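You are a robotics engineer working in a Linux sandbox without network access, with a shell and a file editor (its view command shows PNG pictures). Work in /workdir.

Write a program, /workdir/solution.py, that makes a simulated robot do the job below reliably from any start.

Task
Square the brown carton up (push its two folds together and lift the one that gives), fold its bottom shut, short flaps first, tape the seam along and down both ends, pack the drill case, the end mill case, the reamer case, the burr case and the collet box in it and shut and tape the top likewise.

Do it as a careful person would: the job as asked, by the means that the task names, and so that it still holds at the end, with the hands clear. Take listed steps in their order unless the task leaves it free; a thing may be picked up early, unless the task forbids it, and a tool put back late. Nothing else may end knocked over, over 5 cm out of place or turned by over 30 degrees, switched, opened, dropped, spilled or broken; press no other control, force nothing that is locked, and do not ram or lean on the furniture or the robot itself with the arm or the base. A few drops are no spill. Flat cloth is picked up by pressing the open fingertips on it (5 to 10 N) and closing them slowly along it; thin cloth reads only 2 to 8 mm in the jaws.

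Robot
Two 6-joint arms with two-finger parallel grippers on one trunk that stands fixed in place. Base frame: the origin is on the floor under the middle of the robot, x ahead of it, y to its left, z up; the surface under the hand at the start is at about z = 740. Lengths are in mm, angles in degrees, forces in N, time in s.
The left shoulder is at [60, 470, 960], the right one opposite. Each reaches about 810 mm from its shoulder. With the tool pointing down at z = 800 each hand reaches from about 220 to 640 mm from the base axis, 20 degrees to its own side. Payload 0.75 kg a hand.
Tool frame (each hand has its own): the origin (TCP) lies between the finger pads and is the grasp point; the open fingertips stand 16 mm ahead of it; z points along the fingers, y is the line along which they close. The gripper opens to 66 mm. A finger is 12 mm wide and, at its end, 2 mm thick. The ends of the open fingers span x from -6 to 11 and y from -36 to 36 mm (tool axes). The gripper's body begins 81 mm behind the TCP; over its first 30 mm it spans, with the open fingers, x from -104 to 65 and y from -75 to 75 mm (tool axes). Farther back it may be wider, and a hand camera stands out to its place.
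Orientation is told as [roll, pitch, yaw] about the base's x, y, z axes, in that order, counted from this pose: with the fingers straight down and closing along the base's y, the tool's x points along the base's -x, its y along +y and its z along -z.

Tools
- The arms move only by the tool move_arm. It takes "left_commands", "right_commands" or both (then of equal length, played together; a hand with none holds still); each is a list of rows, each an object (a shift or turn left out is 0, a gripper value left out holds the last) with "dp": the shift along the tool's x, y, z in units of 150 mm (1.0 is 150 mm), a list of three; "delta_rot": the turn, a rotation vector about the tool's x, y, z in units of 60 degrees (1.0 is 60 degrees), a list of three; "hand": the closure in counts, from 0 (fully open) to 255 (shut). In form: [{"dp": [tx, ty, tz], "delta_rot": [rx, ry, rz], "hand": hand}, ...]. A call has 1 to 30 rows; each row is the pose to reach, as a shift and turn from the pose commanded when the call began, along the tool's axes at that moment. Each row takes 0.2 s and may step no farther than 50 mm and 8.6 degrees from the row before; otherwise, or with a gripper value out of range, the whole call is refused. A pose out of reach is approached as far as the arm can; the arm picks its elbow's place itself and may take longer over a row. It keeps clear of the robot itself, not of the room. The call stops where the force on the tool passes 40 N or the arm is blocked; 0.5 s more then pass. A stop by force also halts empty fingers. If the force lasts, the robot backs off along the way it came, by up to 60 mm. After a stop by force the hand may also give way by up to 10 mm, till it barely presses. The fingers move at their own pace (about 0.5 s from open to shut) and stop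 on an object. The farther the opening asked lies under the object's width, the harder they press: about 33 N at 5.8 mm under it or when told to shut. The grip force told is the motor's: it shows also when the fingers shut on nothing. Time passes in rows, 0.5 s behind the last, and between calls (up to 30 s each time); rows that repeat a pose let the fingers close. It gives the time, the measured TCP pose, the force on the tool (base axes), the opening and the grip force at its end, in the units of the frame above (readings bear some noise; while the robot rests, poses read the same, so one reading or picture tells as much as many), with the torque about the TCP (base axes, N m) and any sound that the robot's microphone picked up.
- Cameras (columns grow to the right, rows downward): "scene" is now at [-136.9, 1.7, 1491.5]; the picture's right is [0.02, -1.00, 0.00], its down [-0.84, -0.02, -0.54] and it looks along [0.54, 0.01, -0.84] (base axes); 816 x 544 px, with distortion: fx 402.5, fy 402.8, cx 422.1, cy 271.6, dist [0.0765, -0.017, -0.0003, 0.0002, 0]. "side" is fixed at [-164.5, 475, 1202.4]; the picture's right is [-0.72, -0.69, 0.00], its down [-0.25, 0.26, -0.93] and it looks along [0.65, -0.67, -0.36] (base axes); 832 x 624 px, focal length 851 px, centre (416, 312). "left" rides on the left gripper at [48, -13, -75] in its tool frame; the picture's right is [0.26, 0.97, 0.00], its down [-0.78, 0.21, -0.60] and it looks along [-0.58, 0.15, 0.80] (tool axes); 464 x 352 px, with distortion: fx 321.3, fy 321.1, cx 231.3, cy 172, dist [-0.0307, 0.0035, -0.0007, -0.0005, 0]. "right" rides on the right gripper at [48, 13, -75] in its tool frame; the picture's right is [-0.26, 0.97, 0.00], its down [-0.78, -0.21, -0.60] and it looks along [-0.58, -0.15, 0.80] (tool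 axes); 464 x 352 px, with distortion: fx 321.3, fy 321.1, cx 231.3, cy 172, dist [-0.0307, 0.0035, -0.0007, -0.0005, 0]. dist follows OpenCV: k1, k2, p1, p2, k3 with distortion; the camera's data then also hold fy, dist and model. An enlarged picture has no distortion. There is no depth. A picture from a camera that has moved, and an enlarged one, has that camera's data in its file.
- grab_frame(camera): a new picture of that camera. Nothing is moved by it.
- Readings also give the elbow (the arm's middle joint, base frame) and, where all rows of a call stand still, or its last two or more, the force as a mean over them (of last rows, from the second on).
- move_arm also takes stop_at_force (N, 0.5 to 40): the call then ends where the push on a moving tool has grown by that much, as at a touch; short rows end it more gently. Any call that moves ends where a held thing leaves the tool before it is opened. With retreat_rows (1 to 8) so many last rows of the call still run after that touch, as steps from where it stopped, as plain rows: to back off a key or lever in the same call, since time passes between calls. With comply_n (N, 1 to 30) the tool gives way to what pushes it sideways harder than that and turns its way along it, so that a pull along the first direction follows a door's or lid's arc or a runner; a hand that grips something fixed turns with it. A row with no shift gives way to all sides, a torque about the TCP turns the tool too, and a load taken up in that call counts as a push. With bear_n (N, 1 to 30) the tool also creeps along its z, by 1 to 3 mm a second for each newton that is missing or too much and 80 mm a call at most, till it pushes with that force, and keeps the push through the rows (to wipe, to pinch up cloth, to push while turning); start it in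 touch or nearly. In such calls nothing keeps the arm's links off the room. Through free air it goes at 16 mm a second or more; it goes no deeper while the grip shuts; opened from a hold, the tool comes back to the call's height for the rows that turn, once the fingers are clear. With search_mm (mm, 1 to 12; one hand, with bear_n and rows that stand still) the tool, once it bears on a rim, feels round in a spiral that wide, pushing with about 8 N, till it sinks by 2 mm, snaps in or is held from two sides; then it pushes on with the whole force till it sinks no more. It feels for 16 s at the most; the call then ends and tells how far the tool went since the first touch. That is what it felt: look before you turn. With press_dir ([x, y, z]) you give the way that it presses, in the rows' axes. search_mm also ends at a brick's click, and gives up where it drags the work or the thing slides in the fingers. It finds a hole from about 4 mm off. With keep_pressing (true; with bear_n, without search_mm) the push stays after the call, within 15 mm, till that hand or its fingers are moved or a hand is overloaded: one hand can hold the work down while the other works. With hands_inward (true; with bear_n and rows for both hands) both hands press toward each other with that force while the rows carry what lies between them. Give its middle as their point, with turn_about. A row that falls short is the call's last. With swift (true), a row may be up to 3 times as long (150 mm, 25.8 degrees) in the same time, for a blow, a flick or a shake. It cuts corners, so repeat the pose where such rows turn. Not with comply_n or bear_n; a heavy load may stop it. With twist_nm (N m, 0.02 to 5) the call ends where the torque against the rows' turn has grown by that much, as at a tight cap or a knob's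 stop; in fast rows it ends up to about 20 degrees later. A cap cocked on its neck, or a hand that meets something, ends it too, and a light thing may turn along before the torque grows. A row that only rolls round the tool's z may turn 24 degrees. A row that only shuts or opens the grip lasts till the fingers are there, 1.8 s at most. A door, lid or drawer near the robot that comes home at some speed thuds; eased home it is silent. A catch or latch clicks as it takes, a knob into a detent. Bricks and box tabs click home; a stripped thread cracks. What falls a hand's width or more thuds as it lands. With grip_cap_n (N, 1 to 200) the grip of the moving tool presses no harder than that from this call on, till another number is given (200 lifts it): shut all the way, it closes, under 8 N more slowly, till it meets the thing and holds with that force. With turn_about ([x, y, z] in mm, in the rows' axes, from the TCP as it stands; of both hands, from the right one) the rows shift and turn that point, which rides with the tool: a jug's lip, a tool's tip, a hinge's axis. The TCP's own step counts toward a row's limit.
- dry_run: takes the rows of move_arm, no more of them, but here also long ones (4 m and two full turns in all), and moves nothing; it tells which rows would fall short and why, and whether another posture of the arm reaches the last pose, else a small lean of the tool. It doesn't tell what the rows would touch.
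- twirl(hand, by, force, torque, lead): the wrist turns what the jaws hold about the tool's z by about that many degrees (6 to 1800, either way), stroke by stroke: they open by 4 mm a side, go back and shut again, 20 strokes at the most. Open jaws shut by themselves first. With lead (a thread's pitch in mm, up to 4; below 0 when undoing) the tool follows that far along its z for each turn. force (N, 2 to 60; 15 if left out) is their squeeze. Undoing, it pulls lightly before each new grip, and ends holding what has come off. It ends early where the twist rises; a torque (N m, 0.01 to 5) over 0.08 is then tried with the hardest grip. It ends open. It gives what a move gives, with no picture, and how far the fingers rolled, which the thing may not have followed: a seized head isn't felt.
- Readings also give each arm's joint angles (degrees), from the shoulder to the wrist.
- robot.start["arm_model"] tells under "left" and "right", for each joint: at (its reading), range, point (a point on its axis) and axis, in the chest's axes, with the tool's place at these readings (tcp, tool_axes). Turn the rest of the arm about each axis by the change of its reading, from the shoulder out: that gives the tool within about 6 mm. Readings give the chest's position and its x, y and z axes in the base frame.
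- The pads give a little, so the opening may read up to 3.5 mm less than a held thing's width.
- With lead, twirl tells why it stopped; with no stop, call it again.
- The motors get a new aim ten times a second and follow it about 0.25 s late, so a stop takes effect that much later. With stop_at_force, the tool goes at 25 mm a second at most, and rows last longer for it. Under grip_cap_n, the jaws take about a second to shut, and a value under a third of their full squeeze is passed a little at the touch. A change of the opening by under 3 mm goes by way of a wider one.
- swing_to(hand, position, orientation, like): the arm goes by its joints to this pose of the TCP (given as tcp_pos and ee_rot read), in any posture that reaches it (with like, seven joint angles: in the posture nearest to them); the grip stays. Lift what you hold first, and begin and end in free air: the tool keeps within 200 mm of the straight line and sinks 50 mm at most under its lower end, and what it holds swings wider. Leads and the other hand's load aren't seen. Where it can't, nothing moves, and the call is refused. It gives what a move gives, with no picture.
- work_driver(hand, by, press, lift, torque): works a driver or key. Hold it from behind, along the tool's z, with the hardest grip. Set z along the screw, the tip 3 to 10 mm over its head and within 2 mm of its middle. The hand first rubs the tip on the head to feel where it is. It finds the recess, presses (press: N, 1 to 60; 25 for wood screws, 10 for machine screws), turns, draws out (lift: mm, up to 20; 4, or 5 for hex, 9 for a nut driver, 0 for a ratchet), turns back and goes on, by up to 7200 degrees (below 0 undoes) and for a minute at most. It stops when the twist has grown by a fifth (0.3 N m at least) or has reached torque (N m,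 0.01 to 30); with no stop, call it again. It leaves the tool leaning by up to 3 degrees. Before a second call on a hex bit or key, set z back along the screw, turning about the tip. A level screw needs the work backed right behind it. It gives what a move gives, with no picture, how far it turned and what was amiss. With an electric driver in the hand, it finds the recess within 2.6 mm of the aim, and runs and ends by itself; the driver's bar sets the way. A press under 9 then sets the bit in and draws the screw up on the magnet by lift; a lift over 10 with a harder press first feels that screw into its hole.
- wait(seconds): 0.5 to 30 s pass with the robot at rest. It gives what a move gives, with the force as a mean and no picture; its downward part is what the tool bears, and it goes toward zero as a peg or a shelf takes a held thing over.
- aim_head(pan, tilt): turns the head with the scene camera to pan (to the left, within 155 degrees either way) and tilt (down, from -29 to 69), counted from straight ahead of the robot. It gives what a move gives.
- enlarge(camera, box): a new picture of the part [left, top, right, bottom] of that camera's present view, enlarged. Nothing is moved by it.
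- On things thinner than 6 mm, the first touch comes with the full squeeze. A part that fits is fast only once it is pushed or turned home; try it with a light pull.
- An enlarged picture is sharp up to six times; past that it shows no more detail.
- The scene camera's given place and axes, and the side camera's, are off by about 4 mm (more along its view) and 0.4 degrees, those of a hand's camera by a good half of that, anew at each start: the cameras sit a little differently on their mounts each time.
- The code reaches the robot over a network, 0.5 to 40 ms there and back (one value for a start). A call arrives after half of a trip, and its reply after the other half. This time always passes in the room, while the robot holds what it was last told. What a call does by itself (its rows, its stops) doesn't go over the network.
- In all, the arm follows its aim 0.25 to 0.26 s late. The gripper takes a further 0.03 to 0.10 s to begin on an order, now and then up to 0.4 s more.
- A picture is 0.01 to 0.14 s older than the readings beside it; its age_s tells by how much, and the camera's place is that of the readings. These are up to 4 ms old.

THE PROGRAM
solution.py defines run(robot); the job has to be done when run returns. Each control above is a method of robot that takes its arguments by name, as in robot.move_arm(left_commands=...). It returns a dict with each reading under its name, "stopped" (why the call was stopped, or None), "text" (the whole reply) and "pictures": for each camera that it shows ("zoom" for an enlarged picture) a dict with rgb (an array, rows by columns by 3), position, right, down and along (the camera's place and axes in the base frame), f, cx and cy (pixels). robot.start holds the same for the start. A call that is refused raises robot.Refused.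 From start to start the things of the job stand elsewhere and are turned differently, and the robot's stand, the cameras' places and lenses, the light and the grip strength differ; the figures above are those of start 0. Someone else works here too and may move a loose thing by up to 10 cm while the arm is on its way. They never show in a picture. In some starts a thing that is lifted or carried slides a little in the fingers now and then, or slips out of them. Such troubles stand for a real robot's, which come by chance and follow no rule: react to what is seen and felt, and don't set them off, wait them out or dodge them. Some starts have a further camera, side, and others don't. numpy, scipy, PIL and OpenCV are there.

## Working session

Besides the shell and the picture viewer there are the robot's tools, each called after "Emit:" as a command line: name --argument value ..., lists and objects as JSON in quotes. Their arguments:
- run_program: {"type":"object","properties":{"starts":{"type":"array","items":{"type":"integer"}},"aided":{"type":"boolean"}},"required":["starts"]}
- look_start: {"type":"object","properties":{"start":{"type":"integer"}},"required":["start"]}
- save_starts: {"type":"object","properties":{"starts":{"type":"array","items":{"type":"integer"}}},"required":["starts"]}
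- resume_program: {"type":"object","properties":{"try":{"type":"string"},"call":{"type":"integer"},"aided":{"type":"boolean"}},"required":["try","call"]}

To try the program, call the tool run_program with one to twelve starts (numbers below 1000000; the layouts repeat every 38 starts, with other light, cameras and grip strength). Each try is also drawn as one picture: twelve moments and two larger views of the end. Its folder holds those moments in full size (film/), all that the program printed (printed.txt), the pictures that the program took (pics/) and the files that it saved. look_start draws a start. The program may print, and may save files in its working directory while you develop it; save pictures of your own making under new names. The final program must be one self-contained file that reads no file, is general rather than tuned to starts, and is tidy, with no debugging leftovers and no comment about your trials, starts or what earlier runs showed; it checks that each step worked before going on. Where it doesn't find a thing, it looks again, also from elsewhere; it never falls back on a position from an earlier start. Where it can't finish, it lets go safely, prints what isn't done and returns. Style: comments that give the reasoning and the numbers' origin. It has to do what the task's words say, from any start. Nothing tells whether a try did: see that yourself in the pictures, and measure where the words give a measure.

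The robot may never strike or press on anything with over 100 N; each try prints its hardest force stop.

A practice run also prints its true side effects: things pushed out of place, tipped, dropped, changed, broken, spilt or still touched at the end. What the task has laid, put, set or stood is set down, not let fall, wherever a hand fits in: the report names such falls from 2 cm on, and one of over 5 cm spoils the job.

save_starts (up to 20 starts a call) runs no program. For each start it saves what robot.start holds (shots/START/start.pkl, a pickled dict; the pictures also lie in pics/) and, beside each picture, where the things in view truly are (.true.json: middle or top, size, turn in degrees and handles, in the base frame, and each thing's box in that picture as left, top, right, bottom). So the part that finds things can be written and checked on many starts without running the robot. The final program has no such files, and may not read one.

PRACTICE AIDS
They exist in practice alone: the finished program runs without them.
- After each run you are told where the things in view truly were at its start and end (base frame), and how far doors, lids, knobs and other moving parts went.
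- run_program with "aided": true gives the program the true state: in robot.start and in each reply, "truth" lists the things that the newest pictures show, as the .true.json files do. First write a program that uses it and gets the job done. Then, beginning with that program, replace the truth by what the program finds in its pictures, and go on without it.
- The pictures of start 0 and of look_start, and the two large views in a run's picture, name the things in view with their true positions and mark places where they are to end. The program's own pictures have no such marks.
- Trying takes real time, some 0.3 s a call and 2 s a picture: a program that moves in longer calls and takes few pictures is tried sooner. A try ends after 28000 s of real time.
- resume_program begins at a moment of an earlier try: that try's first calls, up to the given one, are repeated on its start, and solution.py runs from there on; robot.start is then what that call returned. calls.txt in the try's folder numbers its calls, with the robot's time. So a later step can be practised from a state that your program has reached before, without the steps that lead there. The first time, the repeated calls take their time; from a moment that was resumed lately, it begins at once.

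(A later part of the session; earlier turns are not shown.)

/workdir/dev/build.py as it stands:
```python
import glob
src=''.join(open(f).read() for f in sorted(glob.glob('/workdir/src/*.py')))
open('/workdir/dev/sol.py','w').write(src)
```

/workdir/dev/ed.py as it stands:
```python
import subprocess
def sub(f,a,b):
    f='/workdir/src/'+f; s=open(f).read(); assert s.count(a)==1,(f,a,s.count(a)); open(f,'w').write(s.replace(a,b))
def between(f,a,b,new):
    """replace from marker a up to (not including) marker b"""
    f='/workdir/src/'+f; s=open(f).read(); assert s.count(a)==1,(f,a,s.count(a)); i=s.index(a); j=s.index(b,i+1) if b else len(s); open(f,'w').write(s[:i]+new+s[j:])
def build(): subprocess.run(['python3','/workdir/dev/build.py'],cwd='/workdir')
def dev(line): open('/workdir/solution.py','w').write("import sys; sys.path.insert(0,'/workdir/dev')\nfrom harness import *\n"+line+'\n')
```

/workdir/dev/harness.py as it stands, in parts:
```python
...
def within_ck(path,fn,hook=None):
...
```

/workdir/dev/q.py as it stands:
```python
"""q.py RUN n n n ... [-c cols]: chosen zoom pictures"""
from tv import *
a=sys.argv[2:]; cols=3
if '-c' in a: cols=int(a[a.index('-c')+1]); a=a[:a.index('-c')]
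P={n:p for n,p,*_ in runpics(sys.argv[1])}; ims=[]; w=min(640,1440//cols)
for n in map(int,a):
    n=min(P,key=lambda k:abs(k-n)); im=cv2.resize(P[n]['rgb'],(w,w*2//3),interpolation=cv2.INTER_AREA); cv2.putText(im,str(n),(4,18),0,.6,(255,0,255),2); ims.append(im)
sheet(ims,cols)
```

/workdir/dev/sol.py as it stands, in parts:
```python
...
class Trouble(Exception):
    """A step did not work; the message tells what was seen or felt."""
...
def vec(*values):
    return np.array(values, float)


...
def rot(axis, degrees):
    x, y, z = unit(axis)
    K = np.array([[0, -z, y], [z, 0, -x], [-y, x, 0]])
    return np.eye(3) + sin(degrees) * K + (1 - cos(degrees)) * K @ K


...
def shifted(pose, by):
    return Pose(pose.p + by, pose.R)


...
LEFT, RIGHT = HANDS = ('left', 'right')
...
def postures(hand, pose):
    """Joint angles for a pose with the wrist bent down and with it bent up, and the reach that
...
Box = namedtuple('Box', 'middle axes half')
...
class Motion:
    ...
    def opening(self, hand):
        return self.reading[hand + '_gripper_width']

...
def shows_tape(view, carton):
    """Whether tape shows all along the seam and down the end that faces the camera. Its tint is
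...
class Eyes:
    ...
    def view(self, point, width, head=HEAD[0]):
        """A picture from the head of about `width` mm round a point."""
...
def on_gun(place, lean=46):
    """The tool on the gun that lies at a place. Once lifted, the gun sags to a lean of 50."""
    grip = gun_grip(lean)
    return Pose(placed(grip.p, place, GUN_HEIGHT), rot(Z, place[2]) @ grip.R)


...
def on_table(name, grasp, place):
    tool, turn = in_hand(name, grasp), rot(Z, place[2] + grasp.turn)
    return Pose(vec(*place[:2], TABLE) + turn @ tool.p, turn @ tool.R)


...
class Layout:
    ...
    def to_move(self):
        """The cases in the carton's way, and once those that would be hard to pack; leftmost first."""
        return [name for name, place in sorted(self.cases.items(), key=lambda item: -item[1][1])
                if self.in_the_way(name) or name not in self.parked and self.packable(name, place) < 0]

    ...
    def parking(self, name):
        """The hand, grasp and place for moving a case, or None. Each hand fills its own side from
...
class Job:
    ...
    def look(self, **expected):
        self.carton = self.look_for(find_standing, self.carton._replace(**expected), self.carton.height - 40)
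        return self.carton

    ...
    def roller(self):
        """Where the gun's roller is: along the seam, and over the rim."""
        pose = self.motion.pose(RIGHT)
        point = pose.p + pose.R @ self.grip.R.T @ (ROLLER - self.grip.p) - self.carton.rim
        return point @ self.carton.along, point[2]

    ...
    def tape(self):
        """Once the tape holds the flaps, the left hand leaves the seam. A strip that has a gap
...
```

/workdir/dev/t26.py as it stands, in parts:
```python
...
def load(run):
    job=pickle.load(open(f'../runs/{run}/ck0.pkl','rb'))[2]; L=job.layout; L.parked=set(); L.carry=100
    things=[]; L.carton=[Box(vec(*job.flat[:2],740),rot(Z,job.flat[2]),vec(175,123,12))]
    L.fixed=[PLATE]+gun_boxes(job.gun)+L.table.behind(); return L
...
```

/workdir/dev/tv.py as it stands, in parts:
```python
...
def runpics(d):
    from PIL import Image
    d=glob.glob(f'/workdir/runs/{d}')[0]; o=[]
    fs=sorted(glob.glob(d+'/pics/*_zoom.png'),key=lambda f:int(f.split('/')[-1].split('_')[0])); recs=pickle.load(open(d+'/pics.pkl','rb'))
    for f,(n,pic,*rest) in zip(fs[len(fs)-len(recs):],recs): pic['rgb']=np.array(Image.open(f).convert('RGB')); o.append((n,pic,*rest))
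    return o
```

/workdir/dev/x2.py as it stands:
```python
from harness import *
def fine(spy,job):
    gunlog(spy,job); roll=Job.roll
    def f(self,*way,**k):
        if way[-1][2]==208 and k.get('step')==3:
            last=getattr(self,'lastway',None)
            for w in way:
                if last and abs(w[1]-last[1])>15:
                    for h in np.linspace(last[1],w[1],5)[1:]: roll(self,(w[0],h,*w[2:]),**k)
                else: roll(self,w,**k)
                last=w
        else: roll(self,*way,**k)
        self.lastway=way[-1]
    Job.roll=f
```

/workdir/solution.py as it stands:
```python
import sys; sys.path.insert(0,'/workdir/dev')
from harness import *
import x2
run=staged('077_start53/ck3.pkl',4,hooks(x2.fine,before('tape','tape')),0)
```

Emit:
resume_program --try "077_start53" --call 214 --aided true

```text
start 53: the program ran to its end; ended at 745 s after 153 calls; force stops 0; side effects: none; picture: runs/078_start53/film.png
truly, at the start (base frame, mm): brown carton middle [345.0, -305.0, 742.0], turned -73.0 degrees; drill case middle [347.0, -126.0, 751.0], turned -163.0 degrees; brown carton inside top [304.0, -317.0, 818.0], turned -73.0 degrees; end mill case middle [320.0, 48.0, 752.0], turned -90.0 degrees; reamer case middle [494.0, -118.0, 753.0], turned -154.0 degrees; burr case middle [475.0, -22.0, 750.0], turned 175.0 degrees; collet box middle [421.0, 61.0, 764.0], turned 160.0 degrees; brown carton back bottom flap middle [306.0, -473.0, 751.0], turned to 0.0 degrees (shut 90.0, open 0.0); brown carton front bottom flap middle [262.0, -330.0, 742.0], turned to 0.0 degrees (shut 90.0, open 0.0); brown carton left bottom flap middle [258.0, -305.0, 748.0], turned to 0.0 degrees (shut 90.0, open 0.0);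 brown carton right bottom flap middle [318.0, -496.0, 744.0], turned to -0.0 degrees (shut 90.0, open 0.0); brown carton back wall middle [389.0, -448.0, 751.0], turned to 178.0 degrees (shut 90.0, open 0.0); brown carton left wall middle [337.0, -281.0, 748.0], turned to 2.0 degrees (shut 90.0, open 0.0); brown carton right wall middle [396.0, -472.0, 744.0], turned to 2.0 degrees (shut 90.0, open 0.0); brown carton back top flap middle [471.0, -422.0, 751.0], turned to 0.0 degrees (shut 90.0, open 0.0); brown carton left top flap middle [416.0, -256.0, 748.0], turned to 0.0 degrees (shut 90.0, open 0.0)
truly, at the end (base frame, mm): brown carton middle [343.0, -166.0, 864.0], turned -35.0 degrees; drill case middle [472.0, -761.0, 751.0], turned 0.0 degrees; brown carton inside top [387.0, -103.0, 906.0], turned -35.0 degrees; end mill case middle [504.0, 169.0, 752.0], turned 89.0 degrees; reamer case middle [579.0, -764.0, 753.0], turned 90.0 degrees; burr case middle [428.0, 176.0, 750.0], turned 89.0 degrees; collet box middle [596.0, 195.0, 764.0], turned -90.0 degrees; brown carton back bottom flap middle [415.0, -75.0, 912.0], turned to 90.4 degrees (shut 90.0, open 0.0); brown carton back wall middle [437.0, -44.0, 864.0], turned to 92.5 degrees (shut 90.0, open 0.0); brown carton left bottom flap middle [337.0, -69.0, 906.0], turned to 94.1 degrees (shut 90.0, open 0.0); brown carton left wall middle [307.0, -46.0, 864.0], turned to 87.5 degrees (shut 90.0, open 0.0)
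truly, parts that move: brown carton back bottom flap turns from 90 (shut) to 0 (open) degrees: 0 at the start, -1.5 to 90.4 on the way, 90.4 at the end; brown carton front bottom flap turns from 90 (shut) to 0 (open) degrees: 0 at the start, -0.4 to 90.5 on the way, 90.3 at the end; brown carton left bottom flap turns from 90 (shut) to 0 (open) degrees: 0 at the start, 0 to 160 on the way, 94.1 at the end; brown carton right bottom flap turns from 90 (shut) to 0 (open) degrees: -0 at the start, -0 to 164.2 on the way, 93.9 at the end; brown carton back wall turns from 90 (shut) to 0 (open) degrees: 178 at the start, 81.5 to 178 on the way, 92.5 at the end; brown carton left wall turns from 90 (shut) to 0 (open) degrees: 2 at the start, 2 to 98.5 on the way, 87.5 at the end; brown carton right wall turns from 90 (shut) to 0 (open) degrees: 2 at the start, 2 to 98.5 on the way, 87.5 at the end; brown carton back top flap turns from 90 (shut) to 0 (open) degrees: 0 at the start, 0 to 1.9 on the way, 1.9 at the end
```

```bash
cd /workdir/dev; mkdir -p ../bak && cp -r ../src ../bak/077; cut -c1-170 ../runs/078_start53/log.txt
```

```text
  [238] NOTE  stopped in row 1 (left hand): the held thing left the tool; the commanded pose is now the measured o
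  [246] fold_short_flaps [334.0, -166.0, 864.0] -42.0 90 fbf=-0.4 ftf=0.2 lbf=103.2 rbf=103.8 rtf=-0 rw=87.4
  [270] fold_long_flaps [342.0, -171.0, 864.0] -36.0 90 bbf=90.4 bw=92.3 fbf=90.4 ftf=0.3 lbf=94.2 ltf=0 lw=87.7 rbf=93.9 rw=87.7
[280] saved tape
[284] [-160.   15.  282.] read [-159.9   26.1] true [-166.3  -19.2   17.4] w 21.6 box [-3.5 -4.7 -0.1]
  [285] grip [-59.4 -17.5  -1.1] 55
[287] [-145.  -55.  282.] read [-147.5  -47.8] true [-156.2   -2.5  -49.1] w 21.6 box [-3.5 -4.7 -0.1]
[290] [-116.  -30.  282.] read [-99.3 -28.2] true [-119.3   -7.   -33.8] w 22.2 box [-3.4 -4.8 -0.1]
[292] [-116.  -16.  282.] read [-99.4 -10.6] true [-119.9   -8.5  -16.4] w 22.2 box [-3.2 -5.1 -0.1]
[294] [-116.  -12.  282.] read [-99.7  -9.5] true [-119.8   -8.5  -15.4] w 22.2 box [-3.2 -5.1 -0.1]
[296] [-116.   -8.  282.] read [-99.6  -5.8] true [-119.9   -8.7  -11.4] w 22.2 box [-3.2 -5.1 -0.1]
[298] [-116.   -4.  282.] read [-99.3  -0.8] true [-121.    -9.4   -8.1] w 22.2 box [-3.2 -5.1 -0.1]
[300] [-116.    0.  282.] read [-99.1   3.5] true [-118.3   -9.3   -2. ] w 22.2 box [-3.2 -5.1 -0.1]
[302] [-116.    4.  282.] read [-94.4  12.1] true [-112.9   -9.5    6.6] w 22.2 box [-3.2 -5.1 -0.1]
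[304] [-80.  14. 279.] read [-67.8  14.6] true [-74.1  -6.   13.8] w 21.6 box [-3.1 -5.3 -0.1]
[306] [-20.  14. 276.] read [-7.  15.1] true [-12.9  -2.9  13.7] w 21.6 box [-3.1 -5.3 -0.1]
[312] [ 65.   15.1 208. ] read [78.4  7.4] true [67.6 -7.  13.6] w 21.7 box [-2.9 -5.5 -0.2]
[314] [ 69.    7.4 208. ] read [80.2  4.6] true [69.1 -5.9 11.8] w 21.8 box [-2.9 -5.5 -0.2]
[316] [ 73.    7.4 208. ] read [82.3  4.1] true [69.2 -5.6 14. ] w 21.8 box [-2.9 -5.6 -0.2]
[318] [ 77.    7.4 208. ] read [86.9  4.3] true [75.2 -6.  12.9] w 21.8 box [-2.9 -5.6 -0.2]
[320] [ 81.    7.4 208. ] read [90.9  4.2] true [77.6 -6.7 14.2] w 21.8 box [-2.9 -5.6 -0.2]
[322] [ 85.    7.4 208. ] read [95.8  4.4] true [83.3 -5.3 12.9] w 21.8 box [-2.9 -5.6 -0.2]
[324] [ 89.    7.4 208. ] read [99.5  4.2] true [87.6 -7.2 12.7] w 21.8 box [-2.9 -5.6 -0.2]
[326] [ 93.    7.4 208. ] read [103.6   4.4] true [89.9 -7.9 14. ] w 21.8 box [-2.9 -5.6 -0.2]
[328] [ 97.    7.4 208. ] read [107.5   5. ] true [96.2 -7.1 11.7] w 21.8 box [-2.9 -5.6 -0.2]
[330] [101.    7.4 208. ] read [111.    4.5] true [99.8 -7.1 11.7] w 21.8 box [-2.9 -5.6 -0.2]
[332] [105.    7.4 208. ] read [124. -11.] true [118.8  -1.4 -13. ] w 21.7 box [-2.9 -5.6 -0.2]
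[334] [105.   -0.6 208. ] read [118.7 -14.4] true [114.6  -2.  -17. ] w 21.7 box [-2.9 -5.6 -0.2]
[336] [105.   -6.6 208. ] read [118.1 -19.8] true [113.2  -1.8 -22. ] w 21.7 box [-2.9 -5.6 -0.2]
[338] [105.  -12.6 208. ] read [115.7 -22.7] true [112.2  -2.8 -26.9] w 21.7 box [-2.9 -5.6 -0.2]
[340] [105.  -22.1 208. ] read [114.8 -31.2] true [113.7  -2.2 -38.1] w 21.8 box [-2.9 -5.6 -0.2]
[342] [105.  -31.6 208. ] read [113.8 -42. ] true [112.9  -2.7 -49.1] w 21.8 box [-2.9 -5.6 -0.2]
[344] [105.  -41.1 208. ] read [113.2 -49.4] true [112.3  -1.9 -56.1] w 22.2 box [-2.9 -5.6 -0.2]
[346] [105.  -50.6 208. ] read [113.2 -60.2] true [114.4  -2.1 -69.3] w 22.2 box [-2.9 -5.6 -0.2]
[348] [158.2 -55.2 250. ] read [152.2 -55.9] true [154.6  -7.4 -59.2] w 22.2 box [-2.8 -5.6 -0.2]
  [349] NOTE heard: snap None
[350] [150.  60. 255.] read [144.   62.8] true [147.6  -6.9  61.8] w 22.2 box [-2.8 -5.6 -0.2]
  [350] strip whole True
[352] [-130.   40.  280.] read [-133.1   41.7] true [-134.2    0.2   42.1] w 22.0 box [-2.8 -5.6 -0.2]
== [367] 4 fold and tape its bottom t=743 cpu=38 heard  rip, rip, ripheard: rip, ripheard: ripheard: ripheard: snap
    [343.0, -166.0, 864.0] -35.0 90 bbf=90.4 bw=92.5 lbf=94.1 lw=87.5
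    true [ 390.1 -105.   864. ] yaw -35.3 up [ 0. -0. -1.] th 87.5 | seen [ 385.9 -106.1  144.6   -2.5  912.    90.    95.    90.    95. ]
```

```bash
cd /workdir/dev && wc -l ../runs/078_start53/calls.txt; python3 - <<'EOF'
from ed import *
open('x2.py','w').write('''from harness import *
def quiet(spy,job):
    roll=Job.roll
    def f(self,*way,**k):
        self.motion.heard+='|'; roll(self,*way,**k)
        print(f'[{spy.n}]',np.array(way[-1][:3],float),way[-1][3:],'read',np.array(self.roller()),'w',self.motion.opening(RIGHT),'F',np.array(self.motion.reading['right_ft_force'])@np.column_stack([self.carton.along,Z]),self.motion.heard.split('|')[-1])
    Job.roll=f
def body(job):
    job.tape(); c=job.look(); print(shows_tape(job.eyes.view(c.rim,400),c))
''')
dev("import x2\nrun=within_ck('078_start53/tape.pkl',x2.body,x2.quiet)")
EOF
```

```text
367 ../runs/078_start53/calls.txt
```

Emit:
resume_program --try "078_start53" --call 280 --aided true

```text
start 53: the program ran to its end; ended at 712 s after 42 calls; force stops 0; side effects: pk gun is still touched; picture: runs/079_start53/film.png
truly, at the start (base frame, mm): brown carton middle [345.0, -305.0, 742.0], turned -73.0 degrees; drill case middle [347.0, -126.0, 751.0], turned -163.0 degrees; brown carton inside top [304.0, -317.0, 818.0], turned -73.0 degrees; end mill case middle [320.0, 48.0, 752.0], turned -90.0 degrees; reamer case middle [494.0, -118.0, 753.0], turned -154.0 degrees; burr case middle [475.0, -22.0, 750.0], turned 175.0 degrees; collet box middle [421.0, 61.0, 764.0], turned 160.0 degrees; brown carton back bottom flap middle [306.0, -473.0, 751.0], turned to 0.0 degrees (shut 90.0, open 0.0); brown carton front bottom flap middle [262.0, -330.0, 742.0], turned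 to 0.0 degrees (shut 90.0, open 0.0); brown carton left bottom flap middle [258.0, -305.0, 748.0], turned to 0.0 degrees (shut 90.0, open 0.0); brown carton right bottom flap middle [318.0, -496.0, 744.0], turned to -0.0 degrees (shut 90.0, open 0.0); brown carton back wall middle [389.0, -448.0, 751.0], turned to 178.0 degrees (shut 90.0, open 0.0); brown carton left wall middle [337.0, -281.0, 748.0], turned to 2.0 degrees (shut 90.0, open 0.0); brown carton right wall middle [396.0, -472.0, 744.0], turned to 2.0 degrees (shut 90.0, open 0.0); brown carton back top flap middle [471.0, -422.0, 751.0], turned to 0.0 degrees (shut 90.0, open 0.0); brown carton left top flap middle [416.0, -256.0, 748.0], turned to 0.0 degrees (shut 90.0, open 0.0)
truly, at the end (base frame, mm): brown carton middle [342.0, -165.0, 864.0], turned -35.0 degrees; drill case middle [472.0, -761.0, 751.0], turned 0.0 degrees; brown carton inside top [386.0, -102.0, 906.0], turned -35.0 degrees; end mill case middle [504.0, 169.0, 752.0], turned 89.0 degrees; reamer case middle [579.0, -764.0, 753.0], turned 90.0 degrees; burr case middle [428.0, 176.0, 750.0], turned 89.0 degrees; collet box middle [596.0, 195.0, 764.0], turned -90.0 degrees; blue tape gun middle [557.0, -232.0, 1083.0], turned 150.0 degrees; brown carton right bottom flap middle [441.0, -139.0, 906.0], turned to 93.9 degrees (shut 90.0, open 0.0); brown carton right wall middle [472.0, -162.0, 864.0], turned to 87.5 degrees (shut 90.0, open 0.0); brown carton back bottom flap middle [413.0, -74.0, 912.0], turned to 90.4 degrees (shut 90.0, open 0.0); brown carton front bottom flap middle [364.0, -133.0, 912.0], turned to 90.4 degrees (shut 90.0, open 0.0); brown carton back wall middle [435.0, -43.0, 864.0], turned to 92.5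 degrees (shut 90.0, open 0.0); brown carton left bottom flap middle [335.0, -68.0, 905.0], turned to 94.2 degrees (shut 90.0, open 0.0); brown carton right top flap middle [472.0, -162.0, 782.0], turned to -0.0 degrees (shut 90.0, open 0.0); leaflet middle [751.0, -374.0, 873.0], turned -97.0 degrees
truly, parts that move: brown carton back bottom flap turns from 90 (shut) to 0 (open) degrees: 0 at the start, -1.5 to 90.4 on the way, 90.4 at the end; brown carton front bottom flap turns from 90 (shut) to 0 (open) degrees: 0 at the start, -0.2 to 90.5 on the way, 90.4 at the end; brown carton left bottom flap turns from 90 (shut) to 0 (open) degrees: 0 at the start, 0 to 161.7 on the way, 94.2 at the end; brown carton right bottom flap turns from 90 (shut) to 0 (open) degrees: -0 at the start, -0 to 163.2 on the way, 93.9 at the end; brown carton back wall turns from 90 (shut) to 0 (open) degrees: 178 at the start, 92.3 to 178 on the way, 92.5 at the end; brown carton left wall turns from 90 (shut) to 0 (open) degrees: 2 at the start, 2 to 87.7 on the way, 87.5 at the end; brown carton right wall turns from 90 (shut) to 0 (open) degrees: 2 at the start, 2 to 87.7 on the way, 87.5 at the end; brown carton back top flap turns from 90 (shut) to 0 (open) degrees: 0 at the start, 0 to 2.1 on the way, 2 at the end
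```

```bash
cd /workdir/dev; cut -c1-170 ../runs/079_start53/log.txt
```

```text
[283] [-160.   15.  282.] () read [-160.7   26. ] w 21.7 F [ 6.4 -8. ] 
  [284] grip [-64.  -17.5  -0.7] 55
[285] [-145.  -55.  282.] () read [-147.8  -45.7] w 21.7 F [-4.2 -2. ] 
[287] [-116.  -30.  282.] ((7, 2),) read [-97.2 -28.4] w 22.0 F [-2.4 -8.1] heard: rip
[288] [-116.  -16.  282.] ((6, 3),) read [-97.2 -10.3] w 22.0 F [ 1.8 -7.1] 
[289] [-116.  -12.  282.] ((6, 2),) read [-96.7  -9.3] w 22.0 F [ 1.4 -8.3] 
[290] [-116.   -8.  282.] ((6, 2),) read [-96.5  -5.3] w 22.0 F [ 1.1 -8.9] 
[291] [-116.   -4.  282.] ((6, 2),) read [-96.8  -0.9] w 22.0 F [ 1.1 -7.8] 
[292] [-116.    0.  282.] ((6, 2),) read [-95.3   7.4] w 22.1 F [ 1.6 -8.1] 
[293] [-116.    4.  282.] ((6, 2),) read [-89.9  13.7] w 22.1 F [ 4.4 -8.3] 
[294] [-80.   11.7 279. ] ((3, -7),) read [-66.7  13.1] w 21.5 F [-6.1  8.8] heard: rip, rip
[295] [-20.   11.7 276. ] ((3, -8),) read [-6.5 13. ] w 21.5 F [-4.1  9.2] heard: rip, rip
[300] [ 65.  13. 208.] ((3, -8),) read [75.   2.8] w 22.2 F [-5.1 -0.5] heard: rip, ripheard: rip, rip
[301] [ 69.    2.8 208. ] ((3, -8),) read [77.   0.9] w 22.3 F [1.  4.9] 
[302] [ 73.    2.8 208. ] ((3, -8),) read [80.1 -0.3] w 22.3 F [-6.8  1.4] 
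[303] [ 77.    2.8 208. ] ((3, -8),) read [84.8 -0.3] w 22.4 F [-7.2  0.4] heard: rip
[304] [ 81.    2.8 208. ] ((3, -8),) read [89.  -0.5] w 22.4 F [-7.2  0.4] 
[305] [ 85.    2.8 208. ] ((3, -8),) read [92.2 -0.4] w 22.4 F [-6.2  0.6] 
[306] [ 89.    2.8 208. ] ((3, -8),) read [98.6 -0.7] w 22.4 F [-6.6  0.3] 
[307] [ 93.    2.8 208. ] ((3, -8),) read [100.5  -0.7] w 22.4 F [-6.7  0.9] 
[308] [ 97.    2.8 208. ] ((3, -8),) read [104.6  -0.7] w 22.4 F [-7.1  1.3] heard: rip
[309] [101.    2.8 208. ] ((3, -8),) read [109.6  -1. ] w 22.4 F [-6.9  0.5] 
[310] [105.    2.8 208. ] ((3, -8),) read [113.3  -0.7] w 22.4 F [-6.7  1.1] 
[311] [109.    2.8 208. ] ((3, -8),) read [122.8  -3.7] w 22.4 F [-5.2 -0.9] 
[312] [113.    2.8 208. ] ((3, -8),) read [131.6 -16.6] w 21.8 F [-7.2 -5.2] 
[313] [113.  -17.2 208. ] ((-3, -6),) read [117.6 -29.5] w 21.8 F [-1.3 -2.7] 
[314] [113.  -55.2 208. ] ((-3.5, -6),) read [116.7 -64.8] w 21.9 F [ 4.9 -0.9] 
[315] [161.7 -59.8 250. ] () read [153.5 -63. ] w 21.9 F [ 4.5 -3. ] 
[316] [150.  60. 255.] () read [143.2  62.1] w 21.9 F [-2.5 -9. ] 
  [316] strip whole True
  [317] NOTE heard: snap None
[317] [-130.   40.  280.] () read [-132.3   39.7] w 21.8 F [  7.3 -10.5] heard: snap
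False
== [322] END t=710 cpu=5 heard rd: rip, rip|||heard: rip|||||heard: rip|||||||||heard: snap
    [342.0, -165.0, 864.0] -35.0 90 bbf=90.4 bw=92.5 fbf=90.4 lbf=94.2 rbf=93.9 rtf=-0 rw=87.5
    true [ 388.5 -103.8  863.8] yaw -34.9 up [ 0. -0. -1.] th 87.5 | seen [ 380.3 -103.5  145.    -2.9  912.    90.    95.    90.    95. ]
```

```bash
cd /workdir/dev && python3 - <<'EOF'
from ed import *
between('g_job.py',"        # The far edge is felt: the roller drops over it.","        # Tilted and drawn away",'''        # The far edge is felt: the roller drops over it. Wrist and jaws have given 8 mm that the
        # joints do not read; with any more the roller would leap off, and the tape not stick again.
        level = self.roller()[1] + 8
        for along in range(69, 140, 4):
            self.roll((along, level, 208, (3, -8)))
            if self.roller()[1] < level - 13:
                break
        else:
            raise Trouble('the roller did not drop over the far edge')
        self.roll(*((along, level - down, 208, (push, -8)) for down, push in ((4, 1), (8, -1), (12, -3.5))), step=3)
        whole = whole and 'snap' not in motion.heard
        self.roll((along, level - 60, 208, (-3.5, -6)), step=3)
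''')
build()
EOF
```

```text
(no output)
```

Emit:
resume_program --try "078_start53" --call 280 --aided true

```text
start 53: the program ran to its end; ended at 814 s after 92 calls; force stops 0; side effects: pk carton back bottom is still touched; pk gun is still touched; picture: runs/080_start53/film.png
truly, at the start (base frame, mm): brown carton middle [345.0, -305.0, 742.0], turned -73.0 degrees; drill case middle [347.0, -126.0, 751.0], turned -163.0 degrees; brown carton inside top [304.0, -317.0, 818.0], turned -73.0 degrees; end mill case middle [320.0, 48.0, 752.0], turned -90.0 degrees; reamer case middle [494.0, -118.0, 753.0], turned -154.0 degrees; burr case middle [475.0, -22.0, 750.0], turned 175.0 degrees; collet box middle [421.0, 61.0, 764.0], turned 160.0 degrees; brown carton back bottom flap middle [306.0, -473.0, 751.0], turned to 0.0 degrees (shut 90.0, open 0.0); brown carton front bottom flap middle [262.0, -330.0, 742.0], turned to 0.0 degrees (shut 90.0, open 0.0); brown carton left bottom flap middle [258.0, -305.0, 748.0], turned to 0.0 degrees (shut 90.0, open 0.0); brown carton right bottom flap middle [318.0, -496.0, 744.0], turned to -0.0 degrees (shut 90.0, open 0.0); brown carton back wall middle [389.0, -448.0, 751.0], turned to 178.0 degrees (shut 90.0, open 0.0); brown carton left wall middle [337.0, -281.0, 748.0], turned to 2.0 degrees (shut 90.0, open 0.0); brown carton right wall middle [396.0, -472.0, 744.0], turned to 2.0 degrees (shut 90.0, open 0.0); brown carton back top flap middle [471.0, -422.0, 751.0], turned to 0.0 degrees (shut 90.0, open 0.0); brown carton left top flap middle [416.0, -256.0, 748.0], turned to 0.0 degrees (shut 90.0, open 0.0)
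truly, at the end (base frame, mm): brown carton middle [342.0, -167.0, 864.0], turned -35.0 degrees; drill case middle [472.0, -761.0, 751.0], turned 0.0 degrees; brown carton inside top [386.0, -104.0, 906.0], turned -35.0 degrees; end mill case middle [504.0, 169.0, 752.0], turned 89.0 degrees; reamer case middle [579.0, -764.0, 753.0], turned 90.0 degrees; burr case middle [428.0, 176.0, 750.0], turned 89.0 degrees; collet box middle [596.0, 195.0, 764.0], turned -90.0 degrees; brown carton back bottom flap middle [413.0, -76.0, 912.0], turned to 90.4 degrees (shut 90.0, open 0.0); brown carton back wall middle [435.0, -45.0, 864.0], turned to 92.5 degrees (shut 90.0, open 0.0); brown carton left bottom flap middle [336.0, -71.0, 905.0], turned to 94.1 degrees (shut 90.0, open 0.0); brown carton right bottom flap middle [442.0, -141.0, 906.0], turned to 93.8 degrees (shut 90.0, open 0.0); blue tape gun middle [556.0, -232.0, 1086.0], turned 138.0 degrees; brown carton front bottom flap middle [364.0, -136.0, 912.0], turned to 90.3 degrees (shut 90.0, open 0.0); brown carton left wall middle [305.0, -47.0, 864.0], turned to 87.5 degrees (shut 90.0, open 0.0); brown carton right wall middle [472.0, -165.0, 864.0], turned to 87.5 degrees (shut 90.0, open 0.0); brown carton left top flap middle [305.0, -47.0, 781.0], turned to 0.0 degrees (shut 90.0, open 0.0)
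truly, parts that move: brown carton back bottom flap turns from 90 (shut) to 0 (open) degrees: 0 at the start, 0 to 90.4 on the way, 90.4 at the end; brown carton front bottom flap turns from 90 (shut) to 0 (open) degrees: 0 at the start, 0 to 90.4 on the way, 90.3 at the end; brown carton left bottom flap turns from 90 (shut) to 0 (open) degrees: 0 at the start, 0 to 94.3 on the way, 94.1 at the end; brown carton right bottom flap turns from 90 (shut) to 0 (open) degrees: -0 at the start, -0 to 93.9 on the way, 93.8 at the end; brown carton back wall turns from 90 (shut) to 0 (open) degrees: 178 at the start, 92.5 to 178 on the way, 92.5 at the end; brown carton left wall turns from 90 (shut) to 0 (open) degrees: 2 at the start, 2 to 87.6 on the way, 87.5 at the end; brown carton right wall turns from 90 (shut) to 0 (open) degrees: 2 at the start, 2 to 87.5 on the way, 87.5 at the end; brown carton back top flap turns from 90 (shut) to 0 (open) degrees: 0 at the start, 0 to 0 on the way, 0 at the end
```

```bash
cd /workdir/dev; cut -c1-170 ../runs/080_start53/log.txt | tail -28
```

```text
[359] [ 77.   16.3 208. ] ((3, -8),) read [91.2  9.1] w 21.9 F [-5.1 -3.1] 
[360] [ 81.   16.3 208. ] ((3, -8),) read [95.   9.1] w 21.9 F [-6.8 -3.5] 
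[361] [ 85.   16.3 208. ] ((3, -8),) read [99.4  8.8] w 21.9 F [-7.2 -3.7] 
[362] [ 89.   16.3 208. ] ((3, -8),) read [102.    8.7] w 21.9 F [-7.6 -3.7] 
[363] [ 93.   16.3 208. ] ((3, -8),) read [106.6   9.1] w 21.9 F [-6.7 -2.6] 
[364] [ 97.   16.3 208. ] ((3, -8),) read [110.    9.4] w 21.9 F [-7.5 -2.8] 
[365] [101.   16.3 208. ] ((3, -8),) read [120.6   3.9] w 21.9 F [-5.8 -5.6] 
[366] [105.   16.3 208. ] ((3, -8),) read [122.7   2.5] w 21.8 F [-7.3 -5.9] 
[367] [105.    4.3 208. ] ((-3.5, -8),) read [115.3  -6.7] w 22.4 F [ 3.6 -0.8] heard: rip
[368] [105.  -43.7 208. ] ((-3.5, -6),) read [112.2 -49.3] w 22.5 F [ 3.9 -1. ] 
[369] [157.2 -44.3 250. ] () read [151.5 -41.8] w 22.5 F [ 5.9 -2.3] 
[370] [150.  60. 255.] () read [142.9  67.6] w 22.3 F [ -2.8 -10.1] 
  [370] strip whole False
  [371] NOTE heard: snap None
[371] [-130.   40.  280.] () read [-131.4   51. ] w 21.7 F [  6.7 -10.8] heard: snap
Traceback (most recent call last):
  File "/workdir/dev/harness.py", line 178, in run
    try: fn(job)
         ~~^^^^^
  File "/workdir/dev/x2.py", line 9, in body
    job.tape(); c=job.look(); print(shows_tape(job.eyes.view(c.rim,400),c))
    ~~~~~~~~^^
  File "/workdir/dev/sol.py", line 2068, in tape
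    raise Trouble('the tape did not run in one piece')
sol.Trouble: the tape did not run in one piece
== [372] END t=814 cpu=5 heard  rip, ripheard: rip, rip|||||||||||heard: rip||||heard: snap
    [342.0, -167.0, 864.0] -35.0 90 bbf=90.4 bw=92.5 fbf=90.3 lbf=94.1 ltf=0 lw=87.5 rbf=93.8 rw=87.5
    true [ 388.5 -105.9  863.9] yaw -35.1 up [-0.  0. -1.] th 87.5 | seen [ 384.4 -111.3  144.6   -2.1  912.    90.    90.    90.    95. ]
```

```bash
cd /workdir/dev && cut -c1-130 ../runs/080_start53/log.txt | head -72 | grep -vE '\[ (7[37]|8[159])\. '; python3 q.py 080_start53 372 -c 2
```

```text
[283] [-160.   15.  282.] () read [-160.2   25.1] w 21.7 F [ 6.9 -8.4] 
  [284] grip [-58.2 -17.5   1.4] 56
[285] [-145.  -55.  282.] () read [-147.   -46.4] w 21.7 F [-3.3 -1.7] 
[287] [-116.  -30.  282.] ((7, 2),) read [-98.8 -29.3] w 22.2 F [-3.  -7.9] 
[288] [-116.  -16.  282.] ((6, 3),) read [-98.3 -11.8] w 22.2 F [ 1.2 -8.2] 
[289] [-116.  -12.  282.] ((6, 2),) read [-98.3 -10.1] w 22.2 F [-1.  -6.9] 
[290] [-116.   -8.  282.] ((6, 2),) read [-98.1  -5.3] w 22.2 F [ 1.8 -8.9] 
[291] [-116.   -4.  282.] ((6, 2),) read [-97.7  -0.4] w 22.2 F [ 0.5 -9.5] 
[292] [-116.    0.  282.] ((6, 2),) read [-96.1   7.6] w 22.2 F [ 2.2 -8. ] 
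[293] [-116.    4.  282.] ((6, 2),) read [-92.4  12. ] w 22.2 F [ 4.3 -8.5] 
[294] [-80.   13.2 279. ] ((3, -7),) read [-69.3  14.5] w 21.5 F [-6.1  8. ] heard: rip, rip
[295] [-20.   13.2 276. ] ((3, -8),) read [-7.9 14.4] w 21.5 F [-4.1  8.7] heard: rip, rip
[300] [ 65.   14.4 208. ] ((3, -8),) read [76.   6.6] w 21.7 F [-4.7 -1.6] heard: rip, ripheard: rip, rip
[301] [ 69.   14.6 208. ] ((3, -8),) read [79.1  6.6] w 21.7 F [-6.6 -2.1] 
[307] [ 93.   14.6 208. ] ((3, -8),) read [104.5   6.3] w 21.7 F [-7.1 -2. ] 
[308] [ 97.   14.6 208. ] ((3, -8),) read [108.3   6.9] w 21.7 F [-7.7 -1.4] 
[309] [101.   14.6 208. ] ((3, -8),) read [112.8   6.4] w 21.7 F [-6.1 -1.3] 
[310] [105.   14.6 208. ] ((3, -8),) read [122.8  -1.9] w 21.7 F [-6.6 -6. ] heard: rip
[311] [105.    2.6 208. ] ((-3.5, -8),) read [116.1 -13.3] w 22.1 F [ 4.5 -1.3] heard: rip
[312] [105.  -45.4 208. ] ((-3.5, -6),) read [112.1 -54.1] w 22.4 F [ 5.3 -2.1] heard: rip
[313] [157.1 -49.1 250. ] () read [148.1 -54.2] w 22.4 F [ 3.5 -4.6] 
  [314] NOTE heard: snap None
[314] [150.  60. 255.] () read [141.8  61. ] w 21.5 F [-3.9 -8.9] heard: snap
  [314] strip whole False
[315] [-130.   40.  280.] () read [-133.1   40.6] w 21.5 F [  7.6 -11.2] 
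[316] [-160.   15.  282.] () read [-163.2   17.1] w 21.5 F [ 8.3 -9.4] 
  [317] grip [-64.4 -17.5   1.6] 56
[318] [-145.  -55.  282.] () read [-144.3  -61.5] w 21.5 F [-8.5 -2.1] 
[320] [-116.  -30.  282.] ((7, 2),) read [-97.1 -23.5] w 22.2 F [-2.7 -8.6] 
[321] [-116.  -16.  282.] ((6, 3),) read [-96.7  -5.2] w 22.2 F [ 0.8 -8.1] 
[322] [-116.  -12.  282.] ((6, 2),) read [-96.5  -2.6] w 22.2 F [ 1.2 -9.2] 
[323] [-116.   -8.  282.] ((6, 2),) read [-97.1   2.6] w 22.2 F [ 2.  -8.2] 
[324] [-116.   -4.  282.] ((6, 2),) read [-94.1  10. ] w 22.3 F [ 2.6 -6.7] 
[325] [-116.    0.  282.] ((6, 2),) read [-89.4  15.7] w 22.3 F [ 4.8 -7.7] 
[326] [-80.    7.7 279. ] ((3, -7),) read [-67.4  14.7] w 21.8 F [-5.3  8.7] heard: rip, rip
[327] [-20.    7.7 276. ] ((3, -8),) read [-6.2 14.1] w 21.8 F [-3.6  8.9] heard: rip, rip
[329] [ 65.   14.1 208. ] ((3, -8),) read [77.4  9.5] w 21.8 F [-5.4 -0.3] heard: rip, ripheard: rip, rip
[330] [ 69.   17.5 208. ] ((3, -8),) read [82.3  9.1] w 21.8 F [-6.3 -3. ] 
[336] [ 93.   17.5 208. ] ((3, -8),) read [106.3   9.6] w 21.8 F [-5.2 -2. ] 
[337] [ 97.   17.5 208. ] ((3, -8),) read [112.1   9.2] w 21.8 F [-6.6 -2. ] 
[338] [101.   17.5 208. ] ((3, -8),) read [120.7   3.5] w 21.7 F [-6.2 -5. ] 
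[339] [101.    5.5 208. ] ((-3.5, -8),) read [113.8  -7.8] w 22.5 F [ 2.  -2.4] 
  [340] NOTE heard: snap, rip None
[340] [101.  -42.5 208. ] ((-3.5, -6),) read [110.6 -49.3] w 22.3 F [ 4.4 -1.9] heard: snap, rip
[341] [155.6 -44.3 250. ] () read [148.6 -41. ] w 22.2 F [ 3.8 -2. ] 
  [342] NOTE heard: snap None
[342] [150.  60. 255.] () read [143.3  69.4] w 22.5 F [-2.5 -9.7] heard: snap
  [342] strip whole False
[343] [-130.   40.  280.] () read [-133.5   49. ] w 21.9 F [  5.9 -10.6] 
[344] [-160.   15.  282.] () read [-161.2   23.9] w 21.9 F [  8.3 -10. ] 
  [345] grip [-67.6 -17.5   1.8] 58
[346] [-145.  -55.  282.] () read [-147.3  -55.4] w 21.6 F [-8.5 -2. ] 
[348] [-116.  -30.  282.] ((7, 2),) read [-94.1 -23.4] w 22.4 F [-1.4 -9. ] 
[349] [-116.  -16.  282.] ((6, 3),) read [-93.6   1.4] w 22.4 F [ 3.4 -9.7] 
[350] [-116.  -12.  282.] ((6, 2),) read [-92.9   2.7] w 22.4 F [ 2.7 -8.7] 
[351] [-116.   -8.  282.] ((6, 2),) read [-93.3   6.2] w 22.4 F [ 2.6 -7.8] 
[352] [-116.   -4.  282.] ((6, 2),) read [-88.7  14. ] w 22.4 F [ 3.9 -8.6] 
[353] [-80.    6.2 279. ] ((3, -7),) read [-65.2  14.2] w 21.6 F [-4.9  9.8] heard: rip, rip
[354] [-20.    6.2 276. ] ((3, -8),) read [-3.4 13.8] w 21.6 F [-2.8  9.9] heard: rip, rip
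[356] [ 65.   13.8 208. ] ((3, -8),) read [79.   8.3] w 21.9 F [-5.9 -2.5] heard: rip, ripheard: rip, rip
[357] [ 69.   16.3 208. ] ((3, -8),) read [83.6  8.8] w 21.9 F [-5.8 -4.2] 
```

View /workdir/view/s.png

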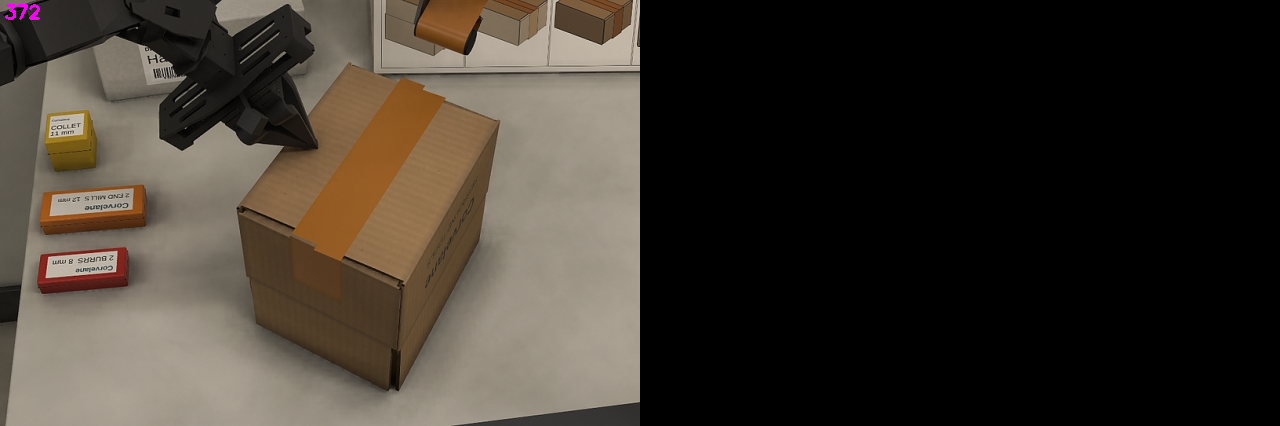

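```bash
cd /workdir && ls runs/080_start53/film runs/080_start53/pics | tr '\n' ' '; cut -c1-130 runs/080_start53/log.txt | sed -n 13,24p; grep -h "rip" runs/0[4-6]*/log.txt | grep -E "^\[" | head -0; python3 -c "
from PIL import Image
im=Image.open('runs/080_start53/film.png'); print(im.size)"
```

```text
runs/080_start53/film: 00_626s.png 01_626s.png 02_661s.png 03_661s.png 04_697s.png 05_697s.png 06_735s.png 07_735s.png 08_774s.png 09_774s.png 10_814s.png 11_814s.png  runs/080_start53/pics: 332_zoom.json 332_zoom.png 367_zoom.json 367_zoom.png 396_zoom.json 396_zoom.png 424_zoom.json 424_zoom.png [300] [ 65.   14.4 208. ] ((3, -8),) read [76.   6.6] w 21.7 F [-4.7 -1.6] heard: rip, ripheard: rip, rip
[301] [ 69.   14.6 208. ] ((3, -8),) read [79.1  6.6] w 21.7 F [-6.6 -2.1] 
[302] [ 73.   14.6 208. ] ((3, -8),) read [83.9  6.3] w 21.7 F [-6.5 -0.8] 
[303] [ 77.   14.6 208. ] ((3, -8),) read [88.3  6.9] w 21.7 F [-5.8 -0.6] 
[304] [ 81.   14.6 208. ] ((3, -8),) read [92.8  6.3] w 21.7 F [-6.4 -0.6] 
[305] [ 85.   14.6 208. ] ((3, -8),) read [96.4  6.7] w 21.7 F [-6.8 -2.1] 
[306] [ 89.   14.6 208. ] ((3, -8),) read [100.    6.6] w 21.7 F [-5.5 -1.8] 
[307] [ 93.   14.6 208. ] ((3, -8),) read [104.5   6.3] w 21.7 F [-7.1 -2. ] 
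[308] [ 97.   14.6 208. ] ((3, -8),) read [108.3   6.9] w 21.7 F [-7.7 -1.4] 
[309] [101.   14.6 208. ] ((3, -8),) read [112.8   6.4] w 21.7 F [-6.1 -1.3] 
[310] [105.   14.6 208. ] ((3, -8),) read [122.8  -1.9] w 21.7 F [-6.6 -6. ] heard: rip
[311] [105.    2.6 208. ] ((-3.5, -8),) read [116.1 -13.3] w 22.1 F [ 4.5 -1.3] heard: rip
(1280, 1000)
```

View /workdir/runs/080_start53/film.png

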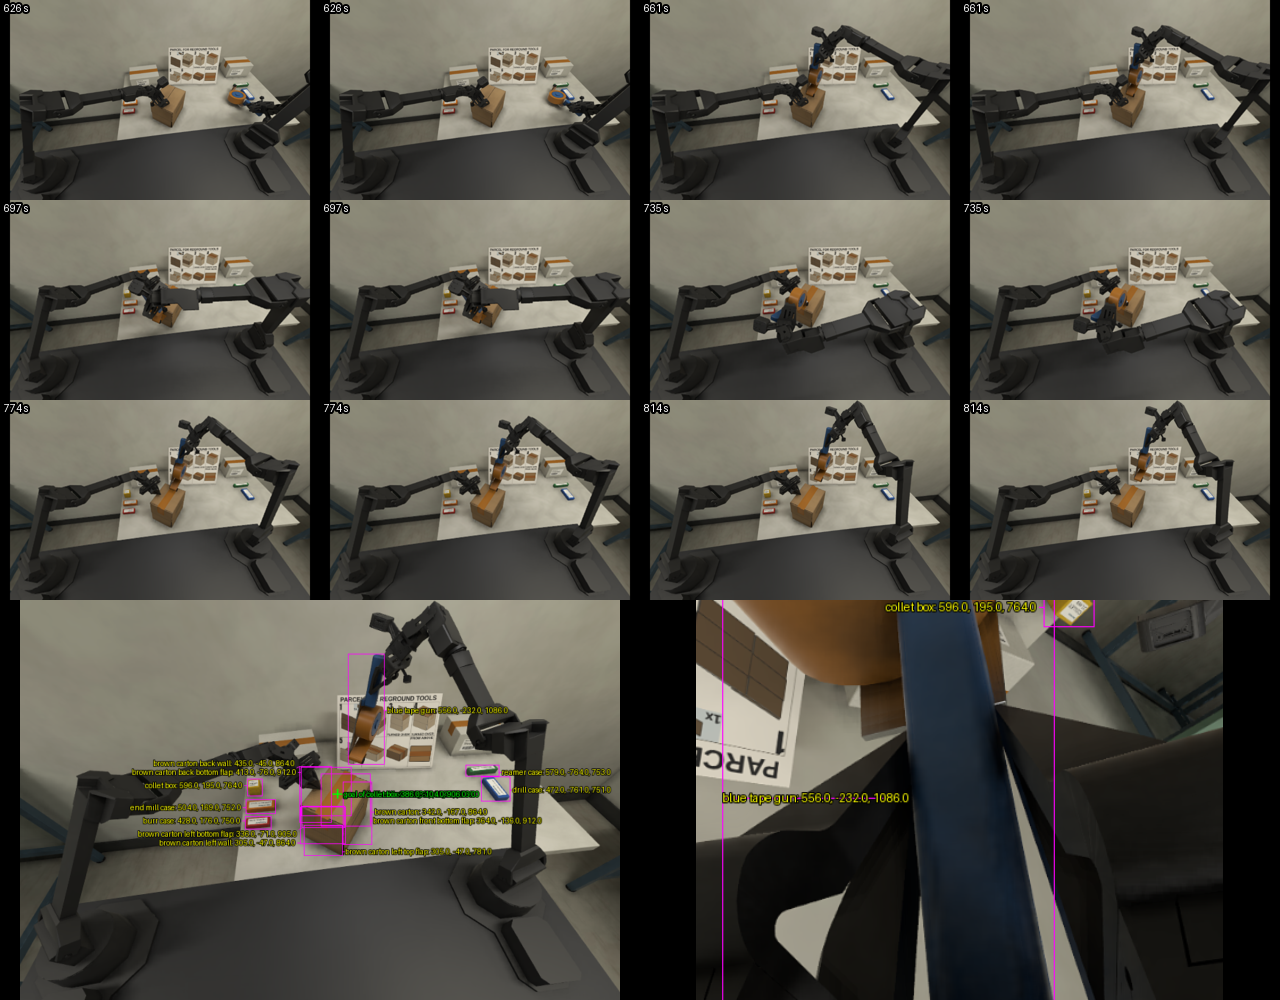

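```bash
cd /workdir/dev && sed -n 1700,1706p sol.py; cat > t28.py <<'EOF'
from tv import *
job=pickle.load(open('../runs/077_start86/ck3.pkl','rb'))[2]
print('gun',job.gun)
for h in (110,40,0):
    p=shifted(on_gun(job.gun),h*Z); print(postures(RIGHT,p))
job=pickle.load(open('../runs/077_start69/ck0.pkl','rb'))[2]; L=job.layout
L.carton=[Box(vec(*job.flat[:2],740),rot(Z,job.flat[2]),vec(175,123,12))]
L.cases.update({'collet box':vec(576,145,90,0),'end mill case':vec(470,160,90,0),'drill case':vec(305,190,0,0)})
print(L.cases,L.to_move())
for n in L.to_move():
    m=L.parking(n); print(n,m)
    if m: print(postures(m[0],on_table(n,m[1],L.cases[n])))
P=runpics('077_start69')
for n,p,tr,q in P[-5:]: print(n,q[RIGHT])
EOF
python3 t28.py; python3 q.py 077_start69 137 141 152 156 -c 2; cp ../view/s.png ../view/s1.png; python3 q.py 077_start80 292 322 325 330 -c 2
```

```text
        """Take a case and lift it. The cases are so low that the fingers first feel for the table."""
        motion = self.motion
        self.aim_at(name, hand, grasp, height)
        path = lifting(hand, on_table(name, grasp, self.layout.cases[name]), height)
        motion.move(hand, path[1])
        motion.settle(hand)
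        upset, self.upset = self.upset, self.upset | {name}
gun [ 455.7 -534.   -10.5]
([array([-12.8,  -4.5, 149.8, 171.8,  11.5,   6.4]), array([ -12.8,   -4.5,  149.8,   -8.2,  -11.5, -173.6])], np.float64(391.1972056296928))
([array([-12.8,  13.9, 151.3, 176.9,  31.2,   1.1]), array([ -12.8,   13.9,  151.3,   -3.1,  -31.2, -178.9])], np.float64(398.4693987334352))
([array([-12.8,  25.2, 150. , 177.6,  41.2,   0.3]), array([ -12.8,   25.2,  150. ,   -2.4,  -41.2, -179.7])], np.float64(392.1889725027635))
{'drill case': array([305., 190.,   0.,   0.]), 'end mill case': array([470., 160.,  90.,   0.]), 'reamer case': array([ 353.8, -102.3,    9.2,    0. ]), 'burr case': array([473.8, -33.5,  30.1,   0. ]), 'collet box': array([576., 145.,  90.,   0.])} ['burr case', 'reamer case']
burr case ('right', Grasp(turn=180, lean=-10, sideways=np.float64(0.0), ahead=-22), array([ 590., -625.,  180.]))
([array([  47. ,   63.3,   42.4,   -3.2,   64.8, -162. ]), array([ 47. ,  63.3,  42.4, 176.8, -64.8,  18. ])], np.float64(22.17266747449071))
reamer case ('right', Grasp(turn=0, lean=0, sideways=np.float64(0.0), ahead=0), array([ 590., -625.,  270.]))
([array([51.1, 40. , 88.7,  0. , 51.3, 41.9]), array([  51.1,   40. ,   88.7, -180. ,  -51.3, -138.1])], np.float64(133.06696583674824))
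148 [ -10.   -14.7  100.6   -1.1   75.1 -163.7]
149 [ -10.   -14.7  100.6   -1.1   75.1 -163.7]
154 [  46.2   58.2   31.4   -1.1   76.1 -164.3]
156 [  46.9   64.    23.1   -1.4   74.9 -163.5]
157 [  46.9   64.    23.1   -1.4   74.9 -163.5]
```

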